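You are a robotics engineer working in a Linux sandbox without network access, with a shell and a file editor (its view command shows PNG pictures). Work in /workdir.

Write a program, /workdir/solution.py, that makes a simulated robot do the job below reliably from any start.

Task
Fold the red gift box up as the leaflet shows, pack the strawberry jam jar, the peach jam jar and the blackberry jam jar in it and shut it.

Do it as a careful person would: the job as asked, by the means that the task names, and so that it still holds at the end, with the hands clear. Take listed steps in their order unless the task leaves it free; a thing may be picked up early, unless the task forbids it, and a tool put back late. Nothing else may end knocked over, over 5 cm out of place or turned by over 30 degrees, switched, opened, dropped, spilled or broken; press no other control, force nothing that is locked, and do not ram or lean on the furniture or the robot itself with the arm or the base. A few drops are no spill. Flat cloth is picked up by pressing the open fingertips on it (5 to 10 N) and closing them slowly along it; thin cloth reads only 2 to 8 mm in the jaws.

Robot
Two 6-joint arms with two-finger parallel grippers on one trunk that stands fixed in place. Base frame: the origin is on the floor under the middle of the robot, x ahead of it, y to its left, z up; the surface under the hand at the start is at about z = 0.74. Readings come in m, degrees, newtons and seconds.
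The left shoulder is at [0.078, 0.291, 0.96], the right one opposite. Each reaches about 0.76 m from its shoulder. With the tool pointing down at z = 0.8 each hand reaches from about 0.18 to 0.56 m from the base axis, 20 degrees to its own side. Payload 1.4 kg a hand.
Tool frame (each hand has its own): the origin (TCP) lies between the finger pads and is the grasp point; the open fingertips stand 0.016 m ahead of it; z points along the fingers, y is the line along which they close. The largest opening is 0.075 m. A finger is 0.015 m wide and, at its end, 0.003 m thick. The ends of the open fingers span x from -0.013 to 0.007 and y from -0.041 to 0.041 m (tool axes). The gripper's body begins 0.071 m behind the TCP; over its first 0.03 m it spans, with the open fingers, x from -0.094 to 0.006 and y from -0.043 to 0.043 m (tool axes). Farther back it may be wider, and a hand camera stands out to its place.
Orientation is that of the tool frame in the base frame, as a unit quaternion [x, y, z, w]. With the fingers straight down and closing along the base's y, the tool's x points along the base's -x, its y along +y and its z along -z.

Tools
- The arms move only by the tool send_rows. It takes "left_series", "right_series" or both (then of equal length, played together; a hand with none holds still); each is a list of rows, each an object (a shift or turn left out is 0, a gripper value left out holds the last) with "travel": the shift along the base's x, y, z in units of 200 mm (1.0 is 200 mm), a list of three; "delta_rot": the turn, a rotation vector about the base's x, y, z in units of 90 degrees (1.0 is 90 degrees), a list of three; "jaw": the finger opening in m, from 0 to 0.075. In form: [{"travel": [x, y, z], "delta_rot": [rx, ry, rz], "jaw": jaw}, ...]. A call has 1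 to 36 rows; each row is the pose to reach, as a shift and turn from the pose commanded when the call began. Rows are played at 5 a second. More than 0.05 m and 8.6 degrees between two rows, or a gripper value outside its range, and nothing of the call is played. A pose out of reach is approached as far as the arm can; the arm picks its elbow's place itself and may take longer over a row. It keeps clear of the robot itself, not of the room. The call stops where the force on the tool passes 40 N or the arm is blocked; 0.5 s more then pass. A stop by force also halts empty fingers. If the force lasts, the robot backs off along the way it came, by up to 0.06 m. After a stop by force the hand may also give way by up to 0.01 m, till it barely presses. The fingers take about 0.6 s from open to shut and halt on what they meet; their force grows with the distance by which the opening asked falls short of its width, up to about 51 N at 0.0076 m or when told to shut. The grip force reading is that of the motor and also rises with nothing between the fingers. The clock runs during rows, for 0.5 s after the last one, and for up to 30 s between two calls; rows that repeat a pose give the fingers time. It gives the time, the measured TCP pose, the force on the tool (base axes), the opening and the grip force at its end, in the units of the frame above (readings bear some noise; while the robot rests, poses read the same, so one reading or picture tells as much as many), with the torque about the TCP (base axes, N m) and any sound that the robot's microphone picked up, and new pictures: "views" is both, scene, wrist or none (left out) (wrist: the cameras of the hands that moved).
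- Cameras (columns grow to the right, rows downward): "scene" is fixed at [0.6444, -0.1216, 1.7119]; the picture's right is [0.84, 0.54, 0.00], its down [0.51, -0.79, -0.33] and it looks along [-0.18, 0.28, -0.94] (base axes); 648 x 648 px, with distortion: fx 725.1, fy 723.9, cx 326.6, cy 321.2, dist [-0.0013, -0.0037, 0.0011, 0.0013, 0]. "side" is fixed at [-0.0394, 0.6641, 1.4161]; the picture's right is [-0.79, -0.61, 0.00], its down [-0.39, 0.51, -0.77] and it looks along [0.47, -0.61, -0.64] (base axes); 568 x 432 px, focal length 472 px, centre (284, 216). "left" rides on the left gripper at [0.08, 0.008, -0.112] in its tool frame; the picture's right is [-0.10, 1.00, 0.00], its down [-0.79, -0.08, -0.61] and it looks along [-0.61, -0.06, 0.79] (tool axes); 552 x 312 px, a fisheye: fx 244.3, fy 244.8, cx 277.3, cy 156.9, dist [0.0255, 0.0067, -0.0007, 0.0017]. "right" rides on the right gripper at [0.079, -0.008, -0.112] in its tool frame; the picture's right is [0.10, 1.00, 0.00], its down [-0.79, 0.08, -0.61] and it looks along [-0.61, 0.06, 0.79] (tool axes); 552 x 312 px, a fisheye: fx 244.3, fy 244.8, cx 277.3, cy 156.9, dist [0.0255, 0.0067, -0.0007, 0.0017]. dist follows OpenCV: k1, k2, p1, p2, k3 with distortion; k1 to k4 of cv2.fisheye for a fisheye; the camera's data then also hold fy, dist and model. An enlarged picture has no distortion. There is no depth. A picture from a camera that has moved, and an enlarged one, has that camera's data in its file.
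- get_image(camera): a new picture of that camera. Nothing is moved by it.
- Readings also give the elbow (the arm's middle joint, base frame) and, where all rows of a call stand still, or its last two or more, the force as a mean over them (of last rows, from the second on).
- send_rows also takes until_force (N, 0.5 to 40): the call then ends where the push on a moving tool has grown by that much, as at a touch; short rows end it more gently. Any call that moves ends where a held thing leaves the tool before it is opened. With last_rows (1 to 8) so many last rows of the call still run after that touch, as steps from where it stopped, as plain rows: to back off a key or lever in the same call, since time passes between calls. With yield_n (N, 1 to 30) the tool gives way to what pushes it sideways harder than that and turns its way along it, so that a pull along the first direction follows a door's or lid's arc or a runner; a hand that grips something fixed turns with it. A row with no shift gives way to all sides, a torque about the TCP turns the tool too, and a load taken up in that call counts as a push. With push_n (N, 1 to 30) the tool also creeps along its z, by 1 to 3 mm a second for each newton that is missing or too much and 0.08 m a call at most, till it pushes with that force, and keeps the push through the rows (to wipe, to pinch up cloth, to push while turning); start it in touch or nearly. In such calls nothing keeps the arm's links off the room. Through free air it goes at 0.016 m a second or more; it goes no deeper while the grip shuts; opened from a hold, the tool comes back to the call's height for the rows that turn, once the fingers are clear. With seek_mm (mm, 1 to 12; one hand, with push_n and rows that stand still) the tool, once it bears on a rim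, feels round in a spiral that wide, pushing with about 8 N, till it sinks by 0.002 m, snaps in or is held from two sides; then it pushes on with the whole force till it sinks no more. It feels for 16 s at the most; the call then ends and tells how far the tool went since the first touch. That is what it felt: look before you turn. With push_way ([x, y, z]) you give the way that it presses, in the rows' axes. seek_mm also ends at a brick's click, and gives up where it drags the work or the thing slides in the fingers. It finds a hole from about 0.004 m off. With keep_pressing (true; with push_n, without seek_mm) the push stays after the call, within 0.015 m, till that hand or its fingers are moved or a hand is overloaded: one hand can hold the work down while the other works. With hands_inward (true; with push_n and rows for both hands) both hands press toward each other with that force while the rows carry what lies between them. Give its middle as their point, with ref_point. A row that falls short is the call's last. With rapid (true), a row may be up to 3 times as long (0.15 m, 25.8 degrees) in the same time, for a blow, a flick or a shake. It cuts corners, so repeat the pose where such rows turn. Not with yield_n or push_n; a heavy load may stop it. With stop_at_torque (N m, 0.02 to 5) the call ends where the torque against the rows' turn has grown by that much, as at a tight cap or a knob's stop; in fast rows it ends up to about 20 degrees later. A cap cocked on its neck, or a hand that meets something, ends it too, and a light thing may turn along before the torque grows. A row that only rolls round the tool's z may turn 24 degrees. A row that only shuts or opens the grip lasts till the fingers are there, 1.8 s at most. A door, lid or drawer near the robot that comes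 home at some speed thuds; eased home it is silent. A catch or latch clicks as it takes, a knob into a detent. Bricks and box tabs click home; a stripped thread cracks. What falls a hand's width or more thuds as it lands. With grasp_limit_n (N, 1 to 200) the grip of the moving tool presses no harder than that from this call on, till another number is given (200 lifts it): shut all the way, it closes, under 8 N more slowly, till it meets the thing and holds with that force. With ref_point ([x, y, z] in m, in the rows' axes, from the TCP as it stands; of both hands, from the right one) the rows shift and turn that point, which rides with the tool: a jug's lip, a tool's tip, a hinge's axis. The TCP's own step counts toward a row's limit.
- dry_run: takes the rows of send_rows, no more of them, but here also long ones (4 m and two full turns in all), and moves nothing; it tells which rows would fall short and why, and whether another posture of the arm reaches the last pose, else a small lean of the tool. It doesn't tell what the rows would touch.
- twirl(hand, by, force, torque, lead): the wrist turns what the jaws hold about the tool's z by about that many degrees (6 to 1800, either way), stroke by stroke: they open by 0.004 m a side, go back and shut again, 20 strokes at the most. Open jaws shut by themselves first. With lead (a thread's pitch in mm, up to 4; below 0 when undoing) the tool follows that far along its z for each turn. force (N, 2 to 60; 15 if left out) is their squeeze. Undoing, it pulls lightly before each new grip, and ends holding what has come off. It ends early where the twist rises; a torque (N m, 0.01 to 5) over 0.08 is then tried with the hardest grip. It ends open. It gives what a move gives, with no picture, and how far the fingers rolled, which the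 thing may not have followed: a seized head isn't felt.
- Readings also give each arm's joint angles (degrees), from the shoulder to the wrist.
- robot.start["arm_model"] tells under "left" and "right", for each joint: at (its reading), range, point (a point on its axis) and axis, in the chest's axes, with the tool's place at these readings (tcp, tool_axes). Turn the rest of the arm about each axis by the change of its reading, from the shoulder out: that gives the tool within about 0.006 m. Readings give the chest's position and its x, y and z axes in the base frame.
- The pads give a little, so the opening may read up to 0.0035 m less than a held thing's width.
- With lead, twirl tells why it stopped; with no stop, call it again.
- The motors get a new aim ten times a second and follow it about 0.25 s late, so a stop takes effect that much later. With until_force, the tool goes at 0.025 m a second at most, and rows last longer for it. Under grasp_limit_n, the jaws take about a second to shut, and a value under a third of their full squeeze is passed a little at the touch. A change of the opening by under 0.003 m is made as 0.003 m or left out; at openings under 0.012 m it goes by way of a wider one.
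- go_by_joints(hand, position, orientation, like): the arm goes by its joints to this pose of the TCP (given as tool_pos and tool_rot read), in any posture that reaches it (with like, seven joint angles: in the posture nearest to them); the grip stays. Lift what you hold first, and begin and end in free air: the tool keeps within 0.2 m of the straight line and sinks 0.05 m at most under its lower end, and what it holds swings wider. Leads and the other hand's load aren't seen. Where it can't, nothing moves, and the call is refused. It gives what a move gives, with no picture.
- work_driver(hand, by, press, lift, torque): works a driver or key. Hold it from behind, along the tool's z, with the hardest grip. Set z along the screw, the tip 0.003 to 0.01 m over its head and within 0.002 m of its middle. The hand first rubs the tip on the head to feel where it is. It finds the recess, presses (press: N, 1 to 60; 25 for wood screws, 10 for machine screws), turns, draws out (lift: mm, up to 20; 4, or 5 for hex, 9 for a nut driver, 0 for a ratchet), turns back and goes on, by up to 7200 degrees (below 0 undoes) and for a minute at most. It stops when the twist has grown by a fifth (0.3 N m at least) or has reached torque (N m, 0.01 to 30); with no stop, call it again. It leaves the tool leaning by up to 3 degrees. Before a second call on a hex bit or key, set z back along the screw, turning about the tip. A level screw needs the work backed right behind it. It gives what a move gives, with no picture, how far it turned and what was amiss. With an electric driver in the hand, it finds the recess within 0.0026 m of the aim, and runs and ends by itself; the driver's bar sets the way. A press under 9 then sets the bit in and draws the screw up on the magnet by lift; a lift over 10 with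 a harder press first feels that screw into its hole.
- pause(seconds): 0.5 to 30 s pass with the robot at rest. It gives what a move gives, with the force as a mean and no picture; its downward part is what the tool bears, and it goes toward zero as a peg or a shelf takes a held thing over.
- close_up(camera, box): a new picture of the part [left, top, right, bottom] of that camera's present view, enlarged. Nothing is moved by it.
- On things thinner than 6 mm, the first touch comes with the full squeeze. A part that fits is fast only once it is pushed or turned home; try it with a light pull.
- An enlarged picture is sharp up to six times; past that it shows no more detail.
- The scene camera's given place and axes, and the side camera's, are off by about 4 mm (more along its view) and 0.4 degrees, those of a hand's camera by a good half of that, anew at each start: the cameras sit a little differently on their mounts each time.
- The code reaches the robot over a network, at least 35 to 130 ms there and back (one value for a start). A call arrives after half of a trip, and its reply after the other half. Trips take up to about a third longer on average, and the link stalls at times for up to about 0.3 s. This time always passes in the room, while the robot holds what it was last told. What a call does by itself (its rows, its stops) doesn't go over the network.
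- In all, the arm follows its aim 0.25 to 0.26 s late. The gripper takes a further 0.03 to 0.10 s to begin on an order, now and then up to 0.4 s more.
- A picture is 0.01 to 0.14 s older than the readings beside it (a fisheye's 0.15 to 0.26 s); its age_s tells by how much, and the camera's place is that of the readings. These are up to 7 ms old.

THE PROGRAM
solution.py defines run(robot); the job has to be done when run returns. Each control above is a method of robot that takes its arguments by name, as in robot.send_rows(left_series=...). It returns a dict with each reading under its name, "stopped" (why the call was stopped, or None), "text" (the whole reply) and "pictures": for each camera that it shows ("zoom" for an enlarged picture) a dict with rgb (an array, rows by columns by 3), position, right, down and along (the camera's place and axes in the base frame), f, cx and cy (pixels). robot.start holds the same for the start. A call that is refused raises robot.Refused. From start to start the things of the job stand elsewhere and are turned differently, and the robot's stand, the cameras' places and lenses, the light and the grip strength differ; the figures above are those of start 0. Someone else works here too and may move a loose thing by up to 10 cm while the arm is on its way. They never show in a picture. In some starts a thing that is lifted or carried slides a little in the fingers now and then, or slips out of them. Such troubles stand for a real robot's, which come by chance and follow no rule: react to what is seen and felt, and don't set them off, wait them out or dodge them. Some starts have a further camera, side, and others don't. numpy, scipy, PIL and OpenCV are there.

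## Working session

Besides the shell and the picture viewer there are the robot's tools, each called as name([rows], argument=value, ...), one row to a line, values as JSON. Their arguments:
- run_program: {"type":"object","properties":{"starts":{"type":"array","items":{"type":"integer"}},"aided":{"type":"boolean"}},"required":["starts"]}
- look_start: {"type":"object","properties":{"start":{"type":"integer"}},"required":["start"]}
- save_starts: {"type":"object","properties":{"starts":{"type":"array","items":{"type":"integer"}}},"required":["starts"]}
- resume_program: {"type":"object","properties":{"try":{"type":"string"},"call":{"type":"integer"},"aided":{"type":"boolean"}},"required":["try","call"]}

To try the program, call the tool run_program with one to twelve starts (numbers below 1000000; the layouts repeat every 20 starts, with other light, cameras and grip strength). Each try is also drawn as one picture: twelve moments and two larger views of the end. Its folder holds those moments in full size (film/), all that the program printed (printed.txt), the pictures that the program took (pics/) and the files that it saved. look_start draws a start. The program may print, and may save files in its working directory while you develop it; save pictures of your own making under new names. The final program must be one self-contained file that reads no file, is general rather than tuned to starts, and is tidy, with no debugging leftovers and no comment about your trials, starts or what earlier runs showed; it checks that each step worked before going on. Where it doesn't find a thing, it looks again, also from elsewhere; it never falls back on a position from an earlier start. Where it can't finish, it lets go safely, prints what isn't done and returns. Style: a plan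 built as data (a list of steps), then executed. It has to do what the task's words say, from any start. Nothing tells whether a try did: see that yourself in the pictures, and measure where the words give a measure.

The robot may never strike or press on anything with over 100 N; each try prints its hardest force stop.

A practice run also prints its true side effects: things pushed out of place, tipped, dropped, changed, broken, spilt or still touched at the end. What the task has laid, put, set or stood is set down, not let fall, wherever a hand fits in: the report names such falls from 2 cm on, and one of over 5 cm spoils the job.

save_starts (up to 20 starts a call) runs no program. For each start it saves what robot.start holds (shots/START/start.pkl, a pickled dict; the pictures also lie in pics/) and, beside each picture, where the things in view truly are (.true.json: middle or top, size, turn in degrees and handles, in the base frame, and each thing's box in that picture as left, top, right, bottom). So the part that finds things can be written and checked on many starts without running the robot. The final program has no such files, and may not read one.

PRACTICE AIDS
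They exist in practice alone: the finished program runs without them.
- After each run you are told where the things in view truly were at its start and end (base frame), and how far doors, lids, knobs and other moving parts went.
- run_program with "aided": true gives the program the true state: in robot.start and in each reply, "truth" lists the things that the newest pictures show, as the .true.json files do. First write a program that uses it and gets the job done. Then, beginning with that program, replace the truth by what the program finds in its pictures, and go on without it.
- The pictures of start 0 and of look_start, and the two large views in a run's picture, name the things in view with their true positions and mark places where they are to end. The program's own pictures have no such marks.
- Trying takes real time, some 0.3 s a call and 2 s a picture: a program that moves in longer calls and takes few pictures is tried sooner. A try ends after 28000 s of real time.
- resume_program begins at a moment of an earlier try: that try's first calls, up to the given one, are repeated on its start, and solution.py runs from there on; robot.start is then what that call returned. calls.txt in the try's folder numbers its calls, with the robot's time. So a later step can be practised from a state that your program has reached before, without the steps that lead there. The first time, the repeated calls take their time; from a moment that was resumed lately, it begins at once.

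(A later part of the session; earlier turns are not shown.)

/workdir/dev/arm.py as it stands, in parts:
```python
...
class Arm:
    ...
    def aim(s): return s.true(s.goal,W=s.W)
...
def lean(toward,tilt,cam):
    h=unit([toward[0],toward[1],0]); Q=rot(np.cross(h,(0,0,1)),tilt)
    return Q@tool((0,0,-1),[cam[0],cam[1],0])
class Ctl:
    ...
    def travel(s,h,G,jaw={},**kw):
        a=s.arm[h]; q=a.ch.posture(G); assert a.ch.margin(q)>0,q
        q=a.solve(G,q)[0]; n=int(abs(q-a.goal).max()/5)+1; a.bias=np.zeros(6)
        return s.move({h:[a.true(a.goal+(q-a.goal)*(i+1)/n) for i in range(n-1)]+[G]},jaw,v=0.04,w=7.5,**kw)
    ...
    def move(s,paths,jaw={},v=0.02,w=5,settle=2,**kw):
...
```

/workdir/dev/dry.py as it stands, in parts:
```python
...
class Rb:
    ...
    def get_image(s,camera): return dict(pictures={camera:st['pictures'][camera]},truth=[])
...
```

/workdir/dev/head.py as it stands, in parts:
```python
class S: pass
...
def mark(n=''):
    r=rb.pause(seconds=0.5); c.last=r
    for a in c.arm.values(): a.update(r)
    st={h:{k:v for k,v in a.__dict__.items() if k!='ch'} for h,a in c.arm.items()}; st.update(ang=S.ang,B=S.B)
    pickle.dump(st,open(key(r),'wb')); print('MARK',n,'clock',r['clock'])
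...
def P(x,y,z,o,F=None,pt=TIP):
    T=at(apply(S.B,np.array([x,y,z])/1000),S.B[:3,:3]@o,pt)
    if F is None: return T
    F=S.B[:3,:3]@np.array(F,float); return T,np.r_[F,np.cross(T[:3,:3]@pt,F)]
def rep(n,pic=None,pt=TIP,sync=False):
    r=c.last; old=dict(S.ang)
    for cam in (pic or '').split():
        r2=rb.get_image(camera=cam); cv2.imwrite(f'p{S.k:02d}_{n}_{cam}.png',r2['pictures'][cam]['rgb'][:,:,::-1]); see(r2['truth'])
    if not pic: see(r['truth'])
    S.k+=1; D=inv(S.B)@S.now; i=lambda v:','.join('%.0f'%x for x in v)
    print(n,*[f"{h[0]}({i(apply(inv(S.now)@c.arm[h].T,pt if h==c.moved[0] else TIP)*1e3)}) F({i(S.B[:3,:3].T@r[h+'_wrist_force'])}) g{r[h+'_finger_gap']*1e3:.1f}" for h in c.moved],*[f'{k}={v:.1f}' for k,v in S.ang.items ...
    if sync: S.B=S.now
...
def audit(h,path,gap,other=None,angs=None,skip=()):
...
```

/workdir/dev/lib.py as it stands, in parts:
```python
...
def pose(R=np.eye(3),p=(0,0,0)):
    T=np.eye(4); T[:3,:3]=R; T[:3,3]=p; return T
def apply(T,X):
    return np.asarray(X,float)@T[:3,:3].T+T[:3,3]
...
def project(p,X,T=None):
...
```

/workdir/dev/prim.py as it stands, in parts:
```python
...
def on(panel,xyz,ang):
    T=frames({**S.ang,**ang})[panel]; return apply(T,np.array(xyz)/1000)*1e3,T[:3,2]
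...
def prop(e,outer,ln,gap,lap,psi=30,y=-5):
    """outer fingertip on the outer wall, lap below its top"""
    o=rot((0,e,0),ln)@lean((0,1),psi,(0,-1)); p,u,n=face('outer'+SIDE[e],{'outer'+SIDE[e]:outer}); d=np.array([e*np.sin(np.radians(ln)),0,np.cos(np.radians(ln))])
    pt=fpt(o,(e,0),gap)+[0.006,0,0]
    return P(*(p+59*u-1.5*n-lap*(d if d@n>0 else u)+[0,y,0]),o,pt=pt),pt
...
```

```bash
cd /workdir; cat dev/prim.py dev/push.py dev/e22.py dev/mk.sh dev/dry.py
```

```text
def fpt(o,d,gap,out=0):
    """tool point at the tip of the finger that lies toward box direction d"""
    return np.array([0,np.sign(o[:,1]@[d[0],d[1],0])*(gap/2+out),0.016])
def local(h,pt,panel):
    return (apply(inv(frames(S.ang,S.now)[panel])@c.arm[h].T,pt)*1e3).round(1)
def Q(h,xy,out,cam,gap,roll,panel,squeeze=10,press=15,w=3,l0=-3.2,pics=False,psi=0):
    """finger 1's pad at xy; finger 2 toward out"""
    a=c.arm[h]; o=lambda ln:rot(np.cross((*out,0),(0,0,1)),ln)@lean(-np.array(cam),psi,cam); inn=-np.array(out); Fz=(0,0,-press)
    fpt=lambda o,d,gap:np.array([0.006*(psi>0),np.sign(o[:,1]@[d[0],d[1],0])*gap/2,0.016]); pt=fpt(o(0),inn,gap)
    z=lambda n:0
    c.travel(h,P(*xy,70,o(l0),pt=pt),{h:gap},grasp_limit_n=200)
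    c.move({h:[P(*xy,8,o(l0),pt=pt)]},jaw={h:gap},v=0.02); c.servo(h)
    G=P(*xy,4,o(l0),pt=pt)
    c.move({h:[G,(G,P(*xy,4,o(l0),Fz,pt*[1,l0>-1,1])[1])]},v=0.002); rep('press',pt=pt); z('press')
    c.move({h:[(a.aim,a.W)]},jaw={h:0},settle=4,grasp_limit_n=7)
    c.move({h:[(a.aim,a.W)]},jaw={h:0},settle=2,grasp_limit_n=squeeze)
    pt=fpt(o(0),inn,c.last[h+'_finger_gap']); rep('squeeze',pt=pt); xy=apply(inv(S.B)@a.T,pt)[:2]*1e3; z('sq')
    for r in roll:
        g=c.last[h+'_finger_gap']
        c.move({h:[P(*xy,4+2*np.sin(np.radians(r)),o(r),Fz,pt)]},w=w); rep(f"roll{r} S{c.last[h+'_grasp_force']}",pt=pt); z(f'r{r}')
        if c.last[h+'_finger_gap']<g-0.008: break
    pt=fpt(o(0),inn,0.075)
    c.move({h:[P(*xy,8,o(r),pt=pt)]},jaw={h:0.075},settle=4,v=0.003); rep('open',pt=pt,sync=True)
    return o,pt,xy
def hold(h,xy,toward,tilt,cam,gap=0.05,press=15,via=80):
    o=lean(toward,tilt,cam); z=4+6*abs(o[2,0])+3*abs(o[2,1])
    c.travel(h,P(*xy,via,o),{h:gap}); c.move({h:[P(*xy,z+4,o)]}); c.move({h:[P(*xy,z,o),P(*xy,z,o,(0,0,-press))]},v=0.003)
def on(panel,xyz,ang):
    T=frames({**S.ang,**ang})[panel]; return apply(T,np.array(xyz)/1000)*1e3,T[:3,2]
def face(panel,ang):
    """hinge point, direction along the panel (away from hinge), inner normal: box frame, mm"""
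    _,p,ax,_=PANELS[panel]; T=frames({**S.ang,**ang})[panel]
    return apply(T,np.array([*p,1.5])/1000)*1e3,T[:3,:3]@np.cross((0,0,1),(*ax,0)),T[:3,2]
def hook(e,u,n,o,lap):
    """fingertip place that bears on a panel with edge e; o tool axes"""
    d=-o[:,2]; k=np.cross(u,n); d=unit(d-k*(d@k))
    return e-1.5*n-lap*(d if d@n>0 else u)
def up(h,dz,jaw=None,**kw):
    a=c.arm[h]; c.move({h:[pose(a.aim[:3,:3],a.aim[:3,3]+[0,0,dz])]},jaw={h:jaw} if jaw is not None else {},**kw)
def drag(h,x,y,yaw,cam=(-1,0),px=-80,press=10):
    o=lean((1,0),0,cam); F=(0,0,-press); B0=S.B; B1=pose(rot((0,0,1),yaw),(x,y,TABLE))
    c.travel(h,P(px,0,70,o),{h:0.075}); c.move({h:[P(px,0,8,o)]}); c.move({h:[P(px,0,3,o),P(px,0,3,o,F)]},v=0.003); rep('dragpress')
    path=[]
    for S.B in steps(B0,B1,0.012,4): path.append(P(px,0,3,o,F))
    for i in range(0,len(path),8): c.move({h:path[i:i+8]}); rep('dragged')
    c.move({h:[P(px,0,3,o)]}); up(h,0.07); rep('lifted','scene',sync=True)
def park(h):
    s=1 if h=='left' else -1; c.travel(h,pose(lean((1,0),0,(-1,0)),(0.3,s*0.42,0.97)))
LEN={'front':57.6,'tuck':50.6,'innerL':55.3,'innerR':55.3}
def total(panel,ang): return ang.get(panel,0)+total(PANELS[panel][0],ang) if panel else 0
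class Grip:
    """a pinch on a flap: s along the crease (box axis), r from it; upright is the hand when the flap stands"""
    def __init__(g,h,panel,s,upright): g.h,g.panel,g.s,g.r,g.up=h,panel,s,LEN[panel]-7,upright; g.ax=np.array([*PANELS[panel][2],0.])
    def __call__(g,ang,F=None,r=None,theta=None,off=0):
        A={**{k:0 for k in S.ang},**ang}; p,u,n=face(g.panel,A); th=total(g.panel,A) if theta is None else theta
        return P(*(p+abs(g.ax)*g.s+u*(g.r if r is None else r)+n*off),rot(g.ax,th-90)@g.up,F,np.zeros(3))
    def take(g,rest,theta=40,gap=0.02):
        h=g.h; L=LEN[g.panel]; A={g.panel:rest}; G=g(A,theta=theta,off=1.3); back=G@pose(p=(0,0,-0.045))
        c.travel(h,pose(back[:3,:3],back[:3,3]+[0,0,0.03]),{h:gap},grasp_limit_n=200); c.move({h:[back,G@pose(p=(0,0,-0.035))]}); c.servo(h); c.move({h:[G]},v=0.008); rep('straddle')
        c.move({h:[g({g.panel:theta-3},theta=theta)]},jaw={h:0.012},v=0.005); rep('lifted')
        c.move({h:[g({g.panel:theta})]},jaw={h:0},grasp_limit_n=30,settle=5); rep('pinch')
    def carry(g,ang,x,y,yaw,dz=0.003):
        B0=S.B; B1=pose(rot((0,0,1),yaw),(x,y,TABLE)); path=[]
        for B in [B0]+steps(B0,B1,0.015,5): S.B=pose(p=(0,0,dz))@B; path.append(g(ang))
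        S.B=B1; c.move({g.h:path+[g(ang)]}); rep('carried')
    def release(g,ang,gap=0.02,by=0.05):
        h=g.h; c.move({h:[g(ang)]}); c.move({h:[g(ang)]},jaw={h:gap},grasp_limit_n=200,settle=3); c.move({h:[g(ang)@pose(p=(0,0,-by))]}); rep('released','scene',sync=True)
SIDE={-1:'L',1:'R'}
def ear_path(e,f,angles,wall,rho=31,r=30):
    """e: side, f: -1 front / +1 back"""
    n='ear_'+'fb'[f>0]+SIDE[e]; out=[]; A=[]; D=lambda a:np.array([-e*np.cos(np.radians(a)),np.sin(np.radians(a))])
    for a in angles:
        ang={n:a,('front','back')[f>0]:wall}; p,nn=on(n,(e*(87.4+rho),f*(46.6+r),1.5),ang)
        az,cam,ln=(np.interp(a,[10,40,70,110],v) for v in ([5,25,37,32],[275,283,250,190],[45,50,50,45])) if f>0 else (5,185,45)
        out.append(P(*(p-nn*(5 if a>0 else 25)),lean(D(az),ln,D(cam)))); A.append(ang)
    return out,A
def ears(h,e,fs=(1,-1)):
    for f in fs:
        w=('front','back')[f>0]
        p0,_=ear_path(e,f,(0,),S.ang[w]); path,A=ear_path(e,f,np.arange(5,156,15),76)
        far=p0[0]@pose(p=(0,0,-0.05)); audit(h,[far]+p0+path,0,angs=[{},{}]+A,skip=[k for k in A[0] if 'ear' in k])
        c.travel(h,far,{h:0},grasp_limit_n=10); c.move({h:p0}); rep('behind')
        c.move({h:path[:3]},v=0.008); rep('a35'); c.move({h:path[3:7]},v=0.008); rep('a95'); c.move({h:path[7:]},v=0.008); rep('a155')
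        o=S.B[:3,:3].T@path[-1][:3,:3]; c.move({h:[P(e*75,0,33,o),P(e*125,0,40,o),P(e*165,0,75,o)]}); rep('out','scene',sync=True)
def roll_pose(e,outer,fold,ln,gap,lap=20,off=0,psi=30,pad=False,top=None,y=0):
    n='inner'+SIDE[e]; top=np.interp(fold,[20,55,140,180],[0,10,14,90]) if top is None else top
    ang={'outer'+SIDE[e]:outer,'top'+SIDE[e]:top,n:fold-top}; p,u,nn=face(n,ang); o=rot((0,e,0),ln)@lean((0,1),psi,(0,-1))
    d=np.array([e*np.sin(np.radians(ln)),0,np.cos(np.radians(ln))]); k=np.array([e*d[2],0,-e*d[0]]); edge=p+u*58-1.5*nn
    back=d-0.17*k; th=outer+fold
    tip=edge-lap*back+2.5*k if back@nn>0 else edge-lap*u+k*np.interp(th,[110,150],[2.5,0])
    if pad: tip=edge-lap*(d if d@nn>0 else u)
    return P(*(tip+off*k+[0,y,0]),o,pt=fpt(o,(e if pad else -e,0),gap)),ang,tip,o
def deep(e,outer,theta,gap,rad=59,psi=15,y=-15,off=0):
    o=rot((0,e,0),90-theta)@lean((0,1),psi,(0,-1)); p,u,n=face('outer'+SIDE[e],{'outer'+SIDE[e]:outer}); t=np.radians(theta)
    pt=fpt(o,(e,0),gap)+[0.006,0,0]
    return P(*(p+58.5*u+[0,y,0]+(rad-58.5)*np.array([e*np.cos(t),0,np.sin(t)])+(1.5+off)*np.array([e*np.sin(t),0,-np.cos(t)])),o,pt=pt),pt
def roll_gap(e,ang,tip,ln):
    d=np.array([e*np.sin(np.radians(ln)),0,np.cos(np.radians(ln))]); k=np.array([e*d[2],0,-e*d[0]]); p,u,n=face('outer'+SIDE[e],ang)
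    X=p+np.linspace(0,60,61)[:,None]*u-1.5*n-tip; X=X[X@d>0]
    return (X@k).max()/1000 if len(X) else 0.06
def prop(e,outer,ln,gap,lap,psi=30,y=-5):
    """outer fingertip on the outer wall, lap below its top"""
    o=rot((0,e,0),ln)@lean((0,1),psi,(0,-1)); p,u,n=face('outer'+SIDE[e],{'outer'+SIDE[e]:outer}); d=np.array([e*np.sin(np.radians(ln)),0,np.cos(np.radians(ln))])
    pt=fpt(o,(e,0),gap)+[0.006,0,0]
    return P(*(p+59*u-1.5*n-lap*(d if d@n>0 else u)+[0,y,0]),o,pt=pt),pt
def roll(h,e):
    g=0.06; K=dict(pad=True,psi=15,y=-12)
    G,_,tip,o=roll_pose(e,0,20,32,g,lap=16,off=5,**K); po=fpt(o,(e,0),g)
    c.travel(h,G@pose(p=(0,0,-0.05)),{h:g},grasp_limit_n=200); c.move({h:[G@pose(p=(0,0,-0.02))]}); c.servo(h); c.move({h:[G]},v=0.008); rep('under',pt=po)
    path=[roll_pose(e,b,np.interp(b,[0,6],[32,55]),32,g,lap=np.interp(b,[0,15],[17,22]),**K)[0] for b in (0,3,6,15,25,40,55,70)]
    c.move({h:path},v=0.01); rep('b70',pt=po)
    G,po=deep(e,42,50,g,rad=80,off=3); c.move({h:[roll_pose(e,45,35,35,g,lap=30,**K)[0],G,deep(e,42,50,g,off=2)[0]]},v=0.008)
    for g in (0.034,0.008): G,po=deep(e,42,48,g,off=1); c.move({h:[G]},{h:g},v=0.012)
    c.servo(h); G,po=deep(e,42,46,0.003); c.move({h:[G]},{h:0},settle=4); rep('pinch',pt=po)
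    c.move({h:[deep(e,b,t,0.003)[0] for b,t in ((33,65),(20,85),(8,100),(2,106),(0,112))]},w=4,v=0.006); rep('creased',pt=po)
    c.move({h:[deep(e,30,92,0.003)[0]]},w=5,v=0.008)
    G,po=prop(e,28,5,0.03,3,15,-15); c.move({h:[G]},{h:0.03}); rep('open',pt=po)
    g=0.075; G,po=prop(e,30,25,g,11,22,-15); c.move({h:[G]},{h:g},v=0.015); rep('wide',pt=po)
    c.move({h:[prop(e,b,l,g,9,30,-15)[0] for b,l in ((40,38),(55,46),(70,46),(80,46),(87,46))]},v=0.008); rep('b87',pt=po); mark()
    for g,l,lap in ((0.06,44,10),(0.047,40,11),(0.046,25,12),(0.043,10,14),(0.038,0,20),(0.03,0,28),(0.02,0,34),(0.012,0,37)):
        G,po=prop(e,89,l,g,lap); c.move({h:[G]},{h:g},v=0.006,settle=3); rep(f'g{g}',pt=po)
    c.move({h:[c.arm[h].aim]},{h:0},grasp_limit_n=30,settle=5); rep('squeeze',pt=po); mark()
    c.move({h:[c.arm[h].aim]},{h:0.03},grasp_limit_n=200,settle=3); rep('open'); c.move({h:[c.arm[h].aim@pose(p=(0,0,-0.07))]}); rep('out','scene '+h); mark()
MIDDLE=np.array([0,0.045]); GYRATION=0.135
EDGES=[((s*x/1000,y/1000),(s*nx,ny)) for s in (-1,1) for x,y,nx,ny in ((185,-42.1,0,1),(185,42.1,0,-1),(211,22,-1,0),(211,-22,-1,0),(129.4,-66,-1,0),(129.4,66,-1,0),
    (74.6,207,-1,0),(100,180.1,-0.33,-0.94),(30,245.2,0,-1),(10,245.2,0,-1),(28,-104.2,0,1),(55,-104.2,0,1),(82,-104.2,0,1))]
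def turn(v,a): return np.stack([v[...,0]*np.cos(a)-v[...,1]*np.sin(a),v[...,0]*np.sin(a)+v[...,1]*np.cos(a)],-1)
def push_table(step=0.015,n=12):
    rows=[]
    for p,nrm in EDGES:
        for off in (0,):
            d=turn(np.array(nrm,float),np.radians(off)); r=p-MIDDLE; w=(r[0]*d[1]-r[1]*d[0])/GYRATION**2
            k=step/np.linalg.norm(d+w*np.array([-r[1],r[0]])); v=(d-w*np.array([-MIDDLE[1],MIDDLE[0]]))*k; a=w*k*np.arange(n+1)
            xy=np.vstack([[0,0],np.cumsum(turn(v,(a[:-1]+a[1:])/2),0)]); rows.append((p,nrm,np.c_[xy,a]))
    return [np.array(x) for x in zip(*rows)]
PUSH_AT,PUSH_WAY,PUSH_MOVE=push_table()
def plan_pushes(now,goal,blank_ok,finger_ok,depth=4,beam=40):
    cost=lambda s:np.hypot(np.linalg.norm(s[...,:2]-goal[:2],axis=-1),(s[...,2]-goal[2])*0.15)
    floor=min(0,blank_ok(now))-0.002; states=np.array([now]); plans=[[]]; best=(cost(states)[0],[])
    for level in range(depth):
        s=states[:,None,None]; N=np.concatenate([s[...,:2]+turn(PUSH_MOVE[None,...,:2],s[...,2]),s[...,2:]+PUSH_MOVE[None,...,2:]],-1)
        ok=np.logical_and.accumulate((blank_ok(N)>floor)&finger_ok(N[...,:2]+turn((PUSH_AT-0.015*PUSH_WAY)[None,:,None],N[...,2])),-1)
        C=np.where(ok,cost(N),9); C[...,0]=9; keep=[]; seen=set()
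        for i in zip(*np.unravel_index(np.argsort(C,None)[:2000],C.shape)):
            cell=tuple((N[i]/[0.025,0.025,0.15]).round())
            if C[i]<9 and cell not in seen and len(keep)<beam: seen.add(cell); keep.append(i)
        if not keep: break
        states=np.array([N[i] for i in keep]); plans=[plans[i[0]]+[i[1:]] for i in keep]
        if C[keep[0]]+0.008*(level+1)<best[0]: best=(C[keep[0]]+0.008*(level+1),plans[0])
    return best
def flat(B): return np.array([*B[:2,3],np.arctan2(B[1,0],B[0,0])])
def lift(s): return pose(rot((0,0,1),np.degrees(s[2])),(*s[:2],TABLE))
def push(h,i,n,press=3):
    p,d=PUSH_AT[i]*1e3,PUSH_WAY[i]; B0=S.B; ch=c.arm[h].ch; F=(0,0,-press)
    def path(o):
        out=[]
        for m in PUSH_MOVE[i][:n+1]: S.B=B0@pose(rot((0,0,1),np.degrees(m[2])),(*m[:2],0)); out.append(P(*(p-3*d),0.5,o))
        S.B=B0; return out
    o=max((lean(d,0,(s*d[1],-s*d[0])) for s in (1,-1)),key=lambda o:min(ch.margin(ch.posture(G)) for G in path(o)))
    c.travel(h,P(*(p-12*d),50,o),{h:0},grasp_limit_n=10); c.move({h:[P(*(p-12*d),5,o)]}); c.move({h:[P(*(p-12*d),0.5,o)]},v=0.003); rep('down')
    c.move({h:path(o)},v=0.008,settle=3); S.B=B0@pose(rot((0,0,1),np.degrees(PUSH_MOVE[i][n][2])),(*PUSH_MOVE[i][n][:2],0)); rep('pushed')
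    c.move({h:[P(*(p-8*d),3,o),P(*(p-8*d),50,o)]}); rep('lifted','scene',sync=True)
def shove(h,x,y,yaw):
    HULL=OUT[cv2.convexHull(OUT.astype('f4'),returnPoints=False)[:,0]]
    def blank_ok(N):
        X=N[...,None,:2]+turn(HULL,N[...,None,2]); return np.min([0.61-X[...,0].max(-1),X[...,1].min(-1)+0.15,N[...,0]-0.28],0)
    finger_ok=lambda X:(X[...,0]>0.23)&(np.linalg.norm(X-[0.06,0.3],axis=-1)<0.48)
    for k in range(7):
        e,plan=plan_pushes(flat(S.B),np.array([x,y,np.radians(yaw)]),blank_ok,finger_ok); print('check plan',flat(S.B),round(e,3),[(PUSH_AT[i],n) for i,n in plan])
        if not plan: break
        push(h,*plan[0])
def main():
    h='right'; e=1
    for g,l,lap,b in ((0.06,44,10,89),(0.047,40,11,89),(0.046,25,12,89),(0.043,10,14,89),(0.038,3,22,86),(0.03,10,32,78),(0.02,15,38,74),(0.012,16,38,73)):
        G,po=prop(e,b,l,g,lap); c.move({h:[G]},{h:g},v=0.006,settle=2); rep(f'g{g}',pt=po)
    G,po=prop(e,74,16,0.008,38); c.move({h:[G]},{h:0},grasp_limit_n=15,settle=5); rep('squeeze',pt=po); mark()
    for b in (82,90,96):
        G,po=prop(e,b,90-b,0.008,38); c.move({h:[G]},v=0.004,w=3); rep(f'b{b}',pt=po)
    c.move({h:[prop(e,90,0,0.008,38)[0]]},{h:0},grasp_limit_n=200,settle=4); rep('hard',pt=po); mark()
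    c.move({h:[c.arm[h].aim]},{h:0.03},grasp_limit_n=200,settle=3); rep('open'); c.move({h:[c.arm[h].aim@pose(p=(0,0,-0.07))]}); rep('out','scene '+h); mark()
cd /workdir; cat dev/lib.py dev/box.py dev/arm.py dev/head.py dev/prim.py dev/push.py dev/$1.py > solution.py
# offline dry run of solution.py: ideal robot, catches IK and python errors.  usage: dry.py [clock]
import sys,os,pickle,numpy as np,io,contextlib
os.chdir('/tmp'); G={}; exec(open('/workdir/solution.py').read(),G)
st=pickle.load(open('/workdir/shots/10/start.pkl','rb')); st['truth']=[dict(name='red gift box',centre=[0.349,0.135,0.741],yaw=-94,tilt=0)]
if len(sys.argv)>1:
    import glob; st['clock']=float(sys.argv[1]); f=sorted(glob.glob('/workdir/dev/state/%s[._]*pkl'%sys.argv[1]),key=os.path.getmtime)[-1]; k0=G['key']; G['key']=lambda r:f if r['clock']>0 else '/tmp/dry.pkl'
else: G['key']=lambda r:'/tmp/dry.pkl'
from scipy.spatial.transform import Rotation as Rot
class Rb:
    start=st; Refused=Exception; n=0
    def r(s):
        r=dict(st,stopped=None,clock=-1.0,truth=[])
        G['S'].now=G['S'].B; G['S'].z=(0,0)
        for h,a in G['c'].arm.items():
            T=a.ch.fk(a.goal); r[h+'_tool_pos']=T[:3,3]; r[h+'_tool_rot']=Rot.from_matrix(T[:3,:3]).as_quat(); r[h+'_joint angles']=np.insert(a.goal,2,0)
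            if a.jaw>0: s.__dict__[h]=a.jaw
            r[h+'_finger_gap']=max(a.jaw,s.__dict__.get(h,0)-0.004 if s.__dict__.get(h,0)>0.055 else 0.002)
        return r
    def send_rows(s,**k): s.n+=1; return s.r()
    def pause(s,**k): return s.r()
    def get_image(s,camera): return dict(pictures={camera:st['pictures'][camera]},truth=[])
G['Arm'].update=lambda s,r:setattr(s,'q',s.goal)
HP=G['hand_points'](0.03)[::7]; play0=G['Ctl'].play
def play(s,P,**kw):
    w={}
    for h,seq in P.items():
        a=s.arm[h]; oth=s.arm['left' if h=='right' else 'right']; O=G['body'](oth.side,oth.aim,oth.jaw)
        for x in seq[::2]:
            T,J,A=a.ch.fk(x[1],True); X=np.vstack([G['apply'](T,HP),J[3:]]); r=np.r_[np.zeros(len(HP)),[.04]*3]
            d={'mount':(np.hypot(np.maximum(X[:,0]-0.155,0),np.maximum(X[:,2]-0.91,0))-r).min()*1e3-28,'shoulder':np.hypot(np.linalg.norm(X[:len(HP),:2]-a.ch.pt[0][:2],axis=1),np.maximum(X[:len(HP),2]-1.05,0)).min()*1e3-100,'joint':a.ch.margin(x[1])-5}
            if len(P)==1 and O is not None:
                b=G['body'](h,T,a.jaw)
                if b is not None: d['arms']=(G['cdist'](b[0],O[0])-b[1][:,None]-O[1]).min()*1e3-28
            for k,v in d.items():
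                if v<min(0,w.get(h+k,0)): w[h+k]=round(v)
    if w: print('check tight before report',G['S'].k,w)
    return play0(s,P,**kw)
G['Ctl'].play=play
o=io.StringIO(); rb=Rb()
try:
    with contextlib.redirect_stdout(o): G['run'](rb)
    if 'ABORT' in o.getvalue(): print('\n'.join(l[:100] for l in o.getvalue().split('\n')[-5:]))
    print('dry ok, calls',rb.n); print('\n'.join(l for l in o.getvalue().split('\n') if 'check' in l or 'ABORT' in l or 'IK' in l))
except BaseException as e:
    import traceback; print('\n'.join(o.getvalue().split('\n')[-4:])); print(traceback.format_exc()[-500:])
```

resume_program(try="052_start10", call=210, aided=true)

```text
start 10: the program ran to its end; ended at 495 s after 20 calls; force stops 0; side effects: gift is still touched; picture: runs/053_start10/film.png
truly, at the start (base frame, m): red gift box middle [0.349, 0.135, 0.741], turned -94.0 degrees; strawberry jam jar middle [0.284, -0.252, 0.761], turned -77.0 degrees; red gift box inside top [0.353, 0.135, 0.743], turned -94.0 degrees; peach jam jar middle [0.357, -0.235, 0.761], turned -77.0 degrees; blackberry jam jar middle [0.43, -0.218, 0.761], turned -77.0 degrees; tasting jar tray middle [0.357, -0.235, 0.746], turned -77.0 degrees; red gift box front wall middle [0.274, 0.14, 0.741], turned to 0.0 degrees (shut 90.0, open 0.0); red gift box right front ear middle [0.268, 0.033, 0.741], turned to -0.0 degrees (shut 90.0, open 0.0); red gift box right outer wall middle [0.341, 0.015, 0.741], turned to -0.0 degrees (shut 90.0, open 0.0); red gift box right inner wall middle [0.336, -0.049, 0.741], turned to -0.0 degrees (shut 90.0, open 0.0); red gift box back wall middle [0.425, 0.13, 0.741], turned to -0.0 degrees (shut 90.0, open 0.0); red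 gift box right wall top middle [0.338, -0.017, 0.741], turned to -0.0 degrees (shut 90.0, open 0.0); red gift box right back ear middle [0.415, 0.022, 0.741], turned to 0.0 degrees (shut 90.0, open 0.0); red gift box left front ear middle [0.283, 0.247, 0.741], turned to -0.0 degrees (shut 90.0, open 0.0); red gift box left outer wall middle [0.358, 0.255, 0.741], turned to -0.0 degrees (shut 90.0, open 0.0); red gift box left back ear middle [0.43, 0.237, 0.741], turned to 0.0 degrees (shut 90.0, open 0.0)
truly, at the end (base frame, m): red gift box middle [0.388, 0.129, 0.741], turned -82.0 degrees; strawberry jam jar middle [0.284, -0.252, 0.761], turned -77.0 degrees; red gift box inside top [0.392, 0.129, 0.743], turned -82.0 degrees; peach jam jar middle [0.357, -0.235, 0.761], turned -77.0 degrees; blackberry jam jar middle [0.43, -0.218, 0.761], turned -77.0 degrees; red gift box left front ear middle [0.331, 0.219, 0.774], turned to 60.0 degrees (shut 90.0, open 0.0); red gift box left outer wall middle [0.371, 0.247, 0.742], turned to 0.1 degrees (shut 90.0, open 0.0); red gift box right inner wall middle [0.402, 0.032, 0.8], turned to 60.5 degrees (shut 90.0, open 0.0); red gift box right front ear middle [0.36, 0.03, 0.775], turned to 71.1 degrees (shut 90.0, open 0.0); red gift box front wall middle [0.329, 0.12, 0.767], turned to 62.8 degrees (shut 90.0, open 0.0); red gift box right wall top middle [0.406, 0.004, 0.79], turned to 54.4 degrees (shut 90.0, open 0.0); red gift box left back ear middle [0.43, 0.243, 0.766], turned to -1.2 degrees (shut 90.0, open 0.0); red gift box back wall middle [0.446, 0.137, 0.768], turned to 66.5 degrees (shut 90.0, open 0.0); red gift box right outer wall middle [0.404, 0.021, 0.764], turned to 51.8 degrees (shut 90.0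, open 0.0); red gift box left wall top middle [0.366, 0.279, 0.742], turned to 0.7 degrees (shut 90.0, open 0.0); red gift box right back ear middle [0.442, 0.041, 0.774], turned to 70.1 degrees (shut 90.0, open 0.0)
truly, parts that move: red gift box front wall turns from 90 (shut) to 0 (open) degrees: 0 at the start, 0 to 64.9 on the way, 62.8 at the end; red gift box right front ear turns from 90 (shut) to 0 (open) degrees: -0 at the start, -0 to 95.3 on the way, 71.1 at the end; red gift box right outer wall turns from 90 (shut) to 0 (open) degrees: -0 at the start, -0 to 92.7 on the way, 51.8 at the end; red gift box right inner wall turns from 90 (shut) to 0 (open) degrees: -0 at the start, -0 to 110.8 on the way, 60.5 at the end; red gift box back wall turns from 90 (shut) to 0 (open) degrees: -0 at the start, -0 to 66.7 on the way, 66.5 at the end; red gift box right wall top turns from 90 (shut) to 0 (open) degrees: -0 at the start, -1.7 to 96.4 on the way, 54.4 at the end; red gift box right back ear turns from 90 (shut) to 0 (open) degrees: 0 at the start, 0 to 96.1 on the way, 70.1 at the end; red gift box left front ear turns from 90 (shut) to 0 (open) degrees: -0 at the start, -0 to 60 on the way, 60 at the end
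g0.06 r(96,-11,47) F(3,-5,2) g59.7 ear_fR=86.4 ear_bR=86.7 outerR=84.3 innerR=18.9 box 1,1,-0,1,0 
g0.047 r(94,-8,49) F(4,-3,2) g46.9 ear_fR=87.6 ear_bR=87.8 outerR=86.7 innerR=20.2 box 1,1,-0,1,0 
g0.046 r(92,-5,51) F(4,-3,1) g46.9 ear_fR=88.6 ear_bR=88.7 outerR=88.4 topR=56.5 innerR=23.9 box 1,1,-0,1,0 
g0.043 r(91,-4,50) F(4,-4,2) g42.6 ear_fR=89.3 ear_bR=89.3 outerR=89.7 topR=68.8 innerR=28.5 box 1,1,-0,1,0 
g0.038 r(92,-3,45) F(5,-4,2) g37.6 topR=81.6 innerR=33.4 box 1,1,-0,1,0 
g0.03 r(93,-2,36) F(-3,2,0) g29.7 ear_fR=87.9 ear_bR=88.1 outerR=87.2 topR=92.4 innerR=40.0 box 1,1,-0,1,0 
g0.02 r(91,-3,34) F(-2,2,3) g20.5 ear_fR=89.2 ear_bR=89.2 outerR=89.5 topR=96.4 innerR=54.2 box 1,1,-0,1,0 
g0.012 r(90,-3,34) F(-3,0,3) g15.2 ear_fR=88.5 ear_bR=88.6 outerR=88.4 topR=94.6 innerR=67.7 box 0,1,-0,1,0 
squeeze r(89,-3,35) F(-3,2,3) g15.2 topR=94.0 innerR=68.5 box 0,1,-0,1,0 
MARK  clock 482.5
b82 r(89,-3,35) F(4,-5,5) g14.9 box 0,1,-0,1,0 
b90 r(88,-3,36) F(6,-5,6) g15.5 outerR=88.9 topR=92.3 innerR=70.3 box 0,1,-0,1,0 
b96 r(86,-3,37) F(6,-4,6) g15.8 ear_fR=95.3 ear_bR=96.1 outerR=92.7 topR=79.2 innerR=83.4 box 0,1,-0,1,0 
hard r(90,-2,38) F(-3,2,4) g8.6 ear_fR=89.3 ear_bR=89.3 outerR=89.7 topR=69.3 innerR=110.8 box 0,1,-0,1,0 
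MARK  clock 490.2
open r(82,5,41) F(-2,2,0) g29.7 ear_fR=86.9 ear_bR=87.1 outerR=85.4 topR=66.0 innerR=77.6 box 0,1,-0,1,0 
out r(86,-37,88) F(-3,3,-0) g29.4 ear_fR=71.1 ear_bR=70.1 outerR=51.8 topR=54.4 innerR=60.5 box 0,1,-0,1,0 
MARK  clock 495.0
```

```bash
cd /workdir; grep pause runs/053_start10/calls.txt | tail -4; cat > dev/e23.py <<'E'
def main():
    h='right'; e=1; a=c.arm[h]
    for cam in ('scene','side'):
        p=rb.get_image(camera=cam)['pictures'][cam]; u=project(p,apply(S.B,[0.085,0,0.03]))[0]
        if hasattr(rb,'close_up'): cv2.imwrite(f'z_{cam}.png',rb.close_up(camera=cam,box=[int(u[0]-50),int(u[1]-50),int(u[0]+50),int(u[1]+50)])['pictures']['zoom']['rgb'][:,:,::-1])
    G,po=prop(e,90,0,0.009,38)
    c.move({h:[G]},{h:0},grasp_limit_n=5,settle=3); rep('light',pt=po)
    for F in (5,10,15):
        F=np.array([0,0,-F]); c.move({h:[(G,np.r_[F,np.cross(G[:3,:3]@po,F)])]},settle=3); rep('press',pt=po)
    mark()
    c.move({h:[G]},{h:0.03},grasp_limit_n=200,settle=3); rep('open'); c.move({h:[c.arm[h].aim@pose(p=(0,0,-0.07))]}); rep('out','scene '+h); mark()
E
sh dev/mk.sh e23; python3 dev/dry.py 490.2
```

```text
210 467.3 s pause
220 482.5 s pause
225 490.2 s pause
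230 495.0 s pause
dry ok, calls 6
```

resume_program(try="053_start10", call=225, aided=true)

```text
start 10: the program ran to its end; ended at 499 s after 10 calls; force stops 1, the hardest at 40 N; side effects: gift is still touched; gift right inner is still touched; picture: runs/054_start10/film.png
truly, at the start (base frame, m): red gift box middle [0.349, 0.135, 0.741], turned -94.0 degrees; strawberry jam jar middle [0.284, -0.252, 0.761], turned -77.0 degrees; red gift box inside top [0.353, 0.135, 0.743], turned -94.0 degrees; peach jam jar middle [0.357, -0.235, 0.761], turned -77.0 degrees; blackberry jam jar middle [0.43, -0.218, 0.761], turned -77.0 degrees; tasting jar tray middle [0.357, -0.235, 0.746], turned -77.0 degrees; red gift box front wall middle [0.274, 0.14, 0.741], turned to 0.0 degrees (shut 90.0, open 0.0); red gift box right front ear middle [0.268, 0.033, 0.741], turned to -0.0 degrees (shut 90.0, open 0.0); red gift box right outer wall middle [0.341, 0.015, 0.741], turned to -0.0 degrees (shut 90.0, open 0.0); red gift box right inner wall middle [0.336, -0.049, 0.741], turned to -0.0 degrees (shut 90.0, open 0.0); red gift box back wall middle [0.425, 0.13, 0.741], turned to -0.0 degrees (shut 90.0, open 0.0); red gift box right wall top middle [0.338, -0.017, 0.741], turned to -0.0 degrees (shut 90.0, open 0.0); red gift box right back ear middle [0.415, 0.022, 0.741], turned to 0.0 degrees (shut 90.0, open 0.0); red gift box left front ear middle [0.283, 0.247, 0.741], turned to -0.0 degrees (shut 90.0, open 0.0); red gift box left outer wall middle [0.358, 0.255, 0.741], turned to -0.0 degrees (shut 90.0, open 0.0); red gift box left back ear middle [0.43, 0.237, 0.741], turned to 0.0 degrees (shut 90.0, open 0.0)
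truly, at the end (base frame, m): red gift box middle [0.388, 0.129, 0.741], turned -82.0 degrees; strawberry jam jar middle [0.284, -0.252, 0.761], turned -77.0 degrees; red gift box inside top [0.392, 0.129, 0.743], turned -82.0 degrees; peach jam jar middle [0.357, -0.235, 0.761], turned -77.0 degrees; blackberry jam jar middle [0.43, -0.218, 0.761], turned -77.0 degrees; red gift box right front ear middle [0.36, 0.036, 0.775], turned to 88.9 degrees (shut 90.0, open 0.0); red gift box right outer wall middle [0.402, 0.038, 0.771], turned to 89.1 degrees (shut 90.0, open 0.0); red gift box right inner wall middle [0.401, 0.045, 0.772], turned to 92.9 degrees (shut 90.0, open 0.0); red gift box right wall top middle [0.401, 0.041, 0.8], turned to 86.9 degrees (shut 90.0, open 0.0); red gift box left front ear middle [0.331, 0.219, 0.774], turned to 60.0 degrees (shut 90.0, open 0.0); red gift box left outer wall middle [0.371, 0.247, 0.742], turned to 0.1 degrees (shut 90.0, open 0.0); red gift box right back ear middle [0.44, 0.047, 0.775], turned to 89.0 degrees (shut 90.0, open 0.0); red gift box front wall middle [0.329, 0.12, 0.767], turned to 62.8 degrees (shut 90.0, open 0.0); red gift box left back ear middle [0.43, 0.243, 0.766], turned to -1.2 degrees (shut 90.0, open 0.0); red gift box back wall middle [0.446, 0.137, 0.768], turned to 66.5 degrees (shut 90.0, open 0.0); red gift box left wall top middle [0.366, 0.279, 0.742], turned to 0.6 degrees (shut 90.0, open 0.0)
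truly, parts that move: red gift box front wall turns from 90 (shut) to 0 (open) degrees: 0 at the start, 0 to 62.8 on the way, 62.8 at the end; red gift box right front ear turns from 90 (shut) to 0 (open) degrees: -0 at the start, -0 to 95.3 on the way, 88.9 at the end; red gift box right outer wall turns from 90 (shut) to 0 (open) degrees: -0 at the start, -0 to 92.7 on the way, 89.1 at the end; red gift box right inner wall turns from 90 (shut) to 0 (open) degrees: -0 at the start, -0 to 110.8 on the way, 92.9 at the end; red gift box back wall turns from 90 (shut) to 0 (open) degrees: -0 at the start, -0 to 66.6 on the way, 66.5 at the end; red gift box right wall top turns from 90 (shut) to 0 (open) degrees: -0 at the start, -0 to 96.4 on the way, 86.9 at the end; red gift box right back ear turns from 90 (shut) to 0 (open) degrees: 0 at the start, 0 to 96.1 on the way, 89 at the end; red gift box left front ear turns from 90 (shut) to 0 (open) degrees: -0 at the start, -0 to 60 on the way, 60 at the end
light r(91,-2,38) F(4,-3,2) g9.2 innerR=110.3 box 0,1,-0,1,0 
press r(90,-3,37) F(3,-2,8) g9.2 topR=70.9 innerR=109.2 box 0,1,-0,1,0 
   KEY heard click
press r(89,-5,28) F(1,1,10) g9.6 topR=84.0 innerR=96.4 box 0,1,-0,1,0 click
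press r(90,-10,16) F(-2,2,9) g9.6 topR=87.6 innerR=92.9 box 0,1,-0,1,0 
MARK  clock 498.1
   KEY stops so far 1, the hardest at 40 N
   KEY stopped in row 2 (right hand) the force on the tool passed its limit at 40 N (the readings are from after the stop); the commanded pose is now the measured one
ODD stopped in row 2 (right hand): the force on the tool passed its limit at 40 N (the readings are from after the stop); the commanded pose is now the measured one []
ABORT
```

```bash
cd /workdir
grep pause runs/054_start10/calls.txt | tail -2; cat > dev/e24.py <<'E'
def main():
    h='right'; e=1; a=c.arm[h]
    G=a.T; c.move({h:[G]},{h:0.025},grasp_limit_n=200,settle=3); rep('open'); c.move({h:[G@pose(p=(0,0,-0.08))]}); rep('out','scene'); mark()
    def tipon(w,ang,x,r,o,off=0):
        f=1 if w=='back' else -1; p,n=on(w,(x,f*(46.6+r),1.5),{w:ang}); return P(*(p-n*(5+off)),o)
    for w,o in (('front',lean((-1,0.5),35,(1,0))),):
        path=[tipon(w,t,60,45,o,off) for t,off in ((63,12),(70,0),(80,0),(90,0),(98,0),(106,0))]
        audit(h,path,0,angs=[{}]+[{w:t} for t in (70,80,90,98,106)])
        c.travel(h,path[0]@pose(p=(0,0,-0.05)),{h:0},grasp_limit_n=10); c.move({h:path[:1]})
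        for G in path[1:]: c.move({h:[G]},v=0.005); rep('push')
        c.move({h:path[:1]},v=0.005); rep('back'); c.move({h:[path[0]@pose(p=(0,0,-0.05))]}); rep('out','scene side'); mark()
E
sh dev/mk.sh e24; python3 dev/dry.py 498.1
```

```text
225 490.2 s pause
234 498.1 s pause
dry ok, calls 11
  check right {'front': (-1, 1), 'topR': (6, 5), 'innerR': (6, 5), 'joints': (54, 0), 'arms': (42, 5), 'mount': (85, 0)}
```

View /workdir/runs/054_start10/z_side.png

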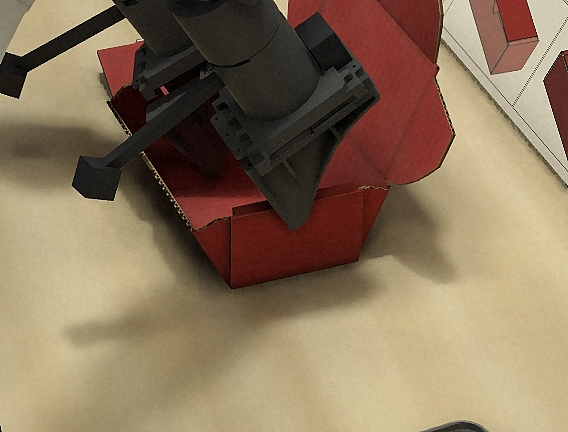

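resume_program(try="054_start10", call=234, aided=true)

```text
start 10: the program ran to its end; ended at 524 s after 16 calls; force stops 0; side effects: gift is still touched; picture: runs/055_start10/film.png
truly, at the start (base frame, m): red gift box middle [0.349, 0.135, 0.741], turned -94.0 degrees; strawberry jam jar middle [0.284, -0.252, 0.761], turned -77.0 degrees; red gift box inside top [0.353, 0.135, 0.743], turned -94.0 degrees; peach jam jar middle [0.357, -0.235, 0.761], turned -77.0 degrees; blackberry jam jar middle [0.43, -0.218, 0.761], turned -77.0 degrees; tasting jar tray middle [0.357, -0.235, 0.746], turned -77.0 degrees; red gift box front wall middle [0.274, 0.14, 0.741], turned to 0.0 degrees (shut 90.0, open 0.0); red gift box right front ear middle [0.268, 0.033, 0.741], turned to -0.0 degrees (shut 90.0, open 0.0); red gift box right outer wall middle [0.341, 0.015, 0.741], turned to -0.0 degrees (shut 90.0, open 0.0); red gift box right inner wall middle [0.336, -0.049, 0.741], turned to -0.0 degrees (shut 90.0, open 0.0); red gift box back wall middle [0.425, 0.13, 0.741], turned to -0.0 degrees (shut 90.0, open 0.0); red gift box right wall top middle [0.338, -0.017, 0.741], turned to -0.0 degrees (shut 90.0, open 0.0); red gift box right back ear middle [0.415, 0.022, 0.741], turned to 0.0 degrees (shut 90.0, open 0.0); red gift box left front ear middle [0.283, 0.247, 0.741], turned to -0.0 degrees (shut 90.0, open 0.0); red gift box left outer wall middle [0.358, 0.255, 0.741], turned to -0.0 degrees (shut 90.0, open 0.0); red gift box left back ear middle [0.43, 0.237, 0.741], turned to 0.0 degrees (shut 90.0, open 0.0)
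truly, at the end (base frame, m): red gift box middle [0.39, 0.129, 0.741], turned -81.0 degrees; strawberry jam jar middle [0.284, -0.252, 0.761], turned -77.0 degrees; red gift box inside top [0.394, 0.13, 0.743], turned -81.0 degrees; peach jam jar middle [0.357, -0.235, 0.761], turned -77.0 degrees; blackberry jam jar middle [0.43, -0.218, 0.761], turned -77.0 degrees; red gift box left front ear middle [0.337, 0.219, 0.773], turned to 60.0 degrees (shut 90.0, open 0.0); red gift box left outer wall middle [0.371, 0.247, 0.742], turned to 0.1 degrees (shut 90.0, open 0.0); red gift box front wall middle [0.336, 0.12, 0.769], turned to 72.4 degrees (shut 90.0, open 0.0); red gift box left back ear middle [0.43, 0.244, 0.766], turned to -1.2 degrees (shut 90.0, open 0.0); red gift box right front ear middle [0.369, 0.037, 0.774], turned to 89.1 degrees (shut 90.0, open 0.0); red gift box back wall middle [0.447, 0.138, 0.768], turned to 66.5 degrees (shut 90.0, open 0.0); red gift box left wall top middle [0.366, 0.279, 0.742], turned to 0.6 degrees (shut 90.0, open 0.0); red gift box right wall top middle [0.404, 0.042, 0.8], turned to 86.3 degrees (shut 90.0, open 0.0); red gift box right inner wall middle [0.404, 0.046, 0.772], turned to 93.0 degrees (shut 90.0, open 0.0); red gift box right outer wall middle [0.405, 0.039, 0.771], turned to 89.2 degrees (shut 90.0, open 0.0); red gift box left inner wall middle [0.361, 0.309, 0.752], turned to 19.6 degrees (shut 90.0, open 0.0)
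truly, parts that move: red gift box front wall turns from 90 (shut) to 0 (open) degrees: 0 at the start, 0 to 72.4 on the way, 72.4 at the end; red gift box right front ear turns from 90 (shut) to 0 (open) degrees: -0 at the start, -0 to 89.3 on the way, 89.1 at the end; red gift box right outer wall turns from 90 (shut) to 0 (open) degrees: -0 at the start, -0 to 89.7 on the way, 89.2 at the end; red gift box right inner wall turns from 90 (shut) to 0 (open) degrees: -0 at the start, -0 to 110.8 on the way, 93 at the end; red gift box back wall turns from 90 (shut) to 0 (open) degrees: -0 at the start, -0 to 66.5 on the way, 66.5 at the end; red gift box right wall top turns from 90 (shut) to 0 (open) degrees: -0 at the start, -0 to 87.6 on the way, 86.3 at the end; red gift box right back ear turns from 90 (shut) to 0 (open) degrees: 0 at the start, 0 to 89.3 on the way, 89 at the end; red gift box left front ear turns from 90 (shut) to 0 (open) degrees: -0 at the start, -0 to 60 on the way, 60 at the end
open r(84,-5,13) F(1,-2,-1) g24.4 topR=86.6 box 1,1,-0,1,0 
out r(84,-44,90) F(-3,3,-1) g24.4 box 1,1,-0,1,0 
MARK  clock 503.9
  check right {'front': (-1, 1), 'topR': (6, 5), 'innerR': (6, 5), 'joints': (54, 0), 'arms': (42, 5), 'mount': (85, 0)}
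push r(58,-74,39) F(2,-4,-0) g0.0 front=63.4 box 1,1,-0,1,0 
push r(58,-71,41) F(2,-4,2) g0.0 front=66.4 box 1,1,-0,1,0 
push r(58,-66,42) F(3,-7,3) g0.0 front=72.0 box 1,1,-0,1,0 
push r(58,-66,42) F(3,-8,4) g0.0 box 1,1,-0,1,0 
push r(59,-66,41) F(4,-9,5) g0.0 box 0,3,1,1,0 
back r(59,-87,31) F(-2,4,-2) g0.0 box 0,3,1,1,0 
out r(86,-102,71) F(-4,2,-1) g0.0 box 0,3,1,1,0 
MARK  clock 523.7
```

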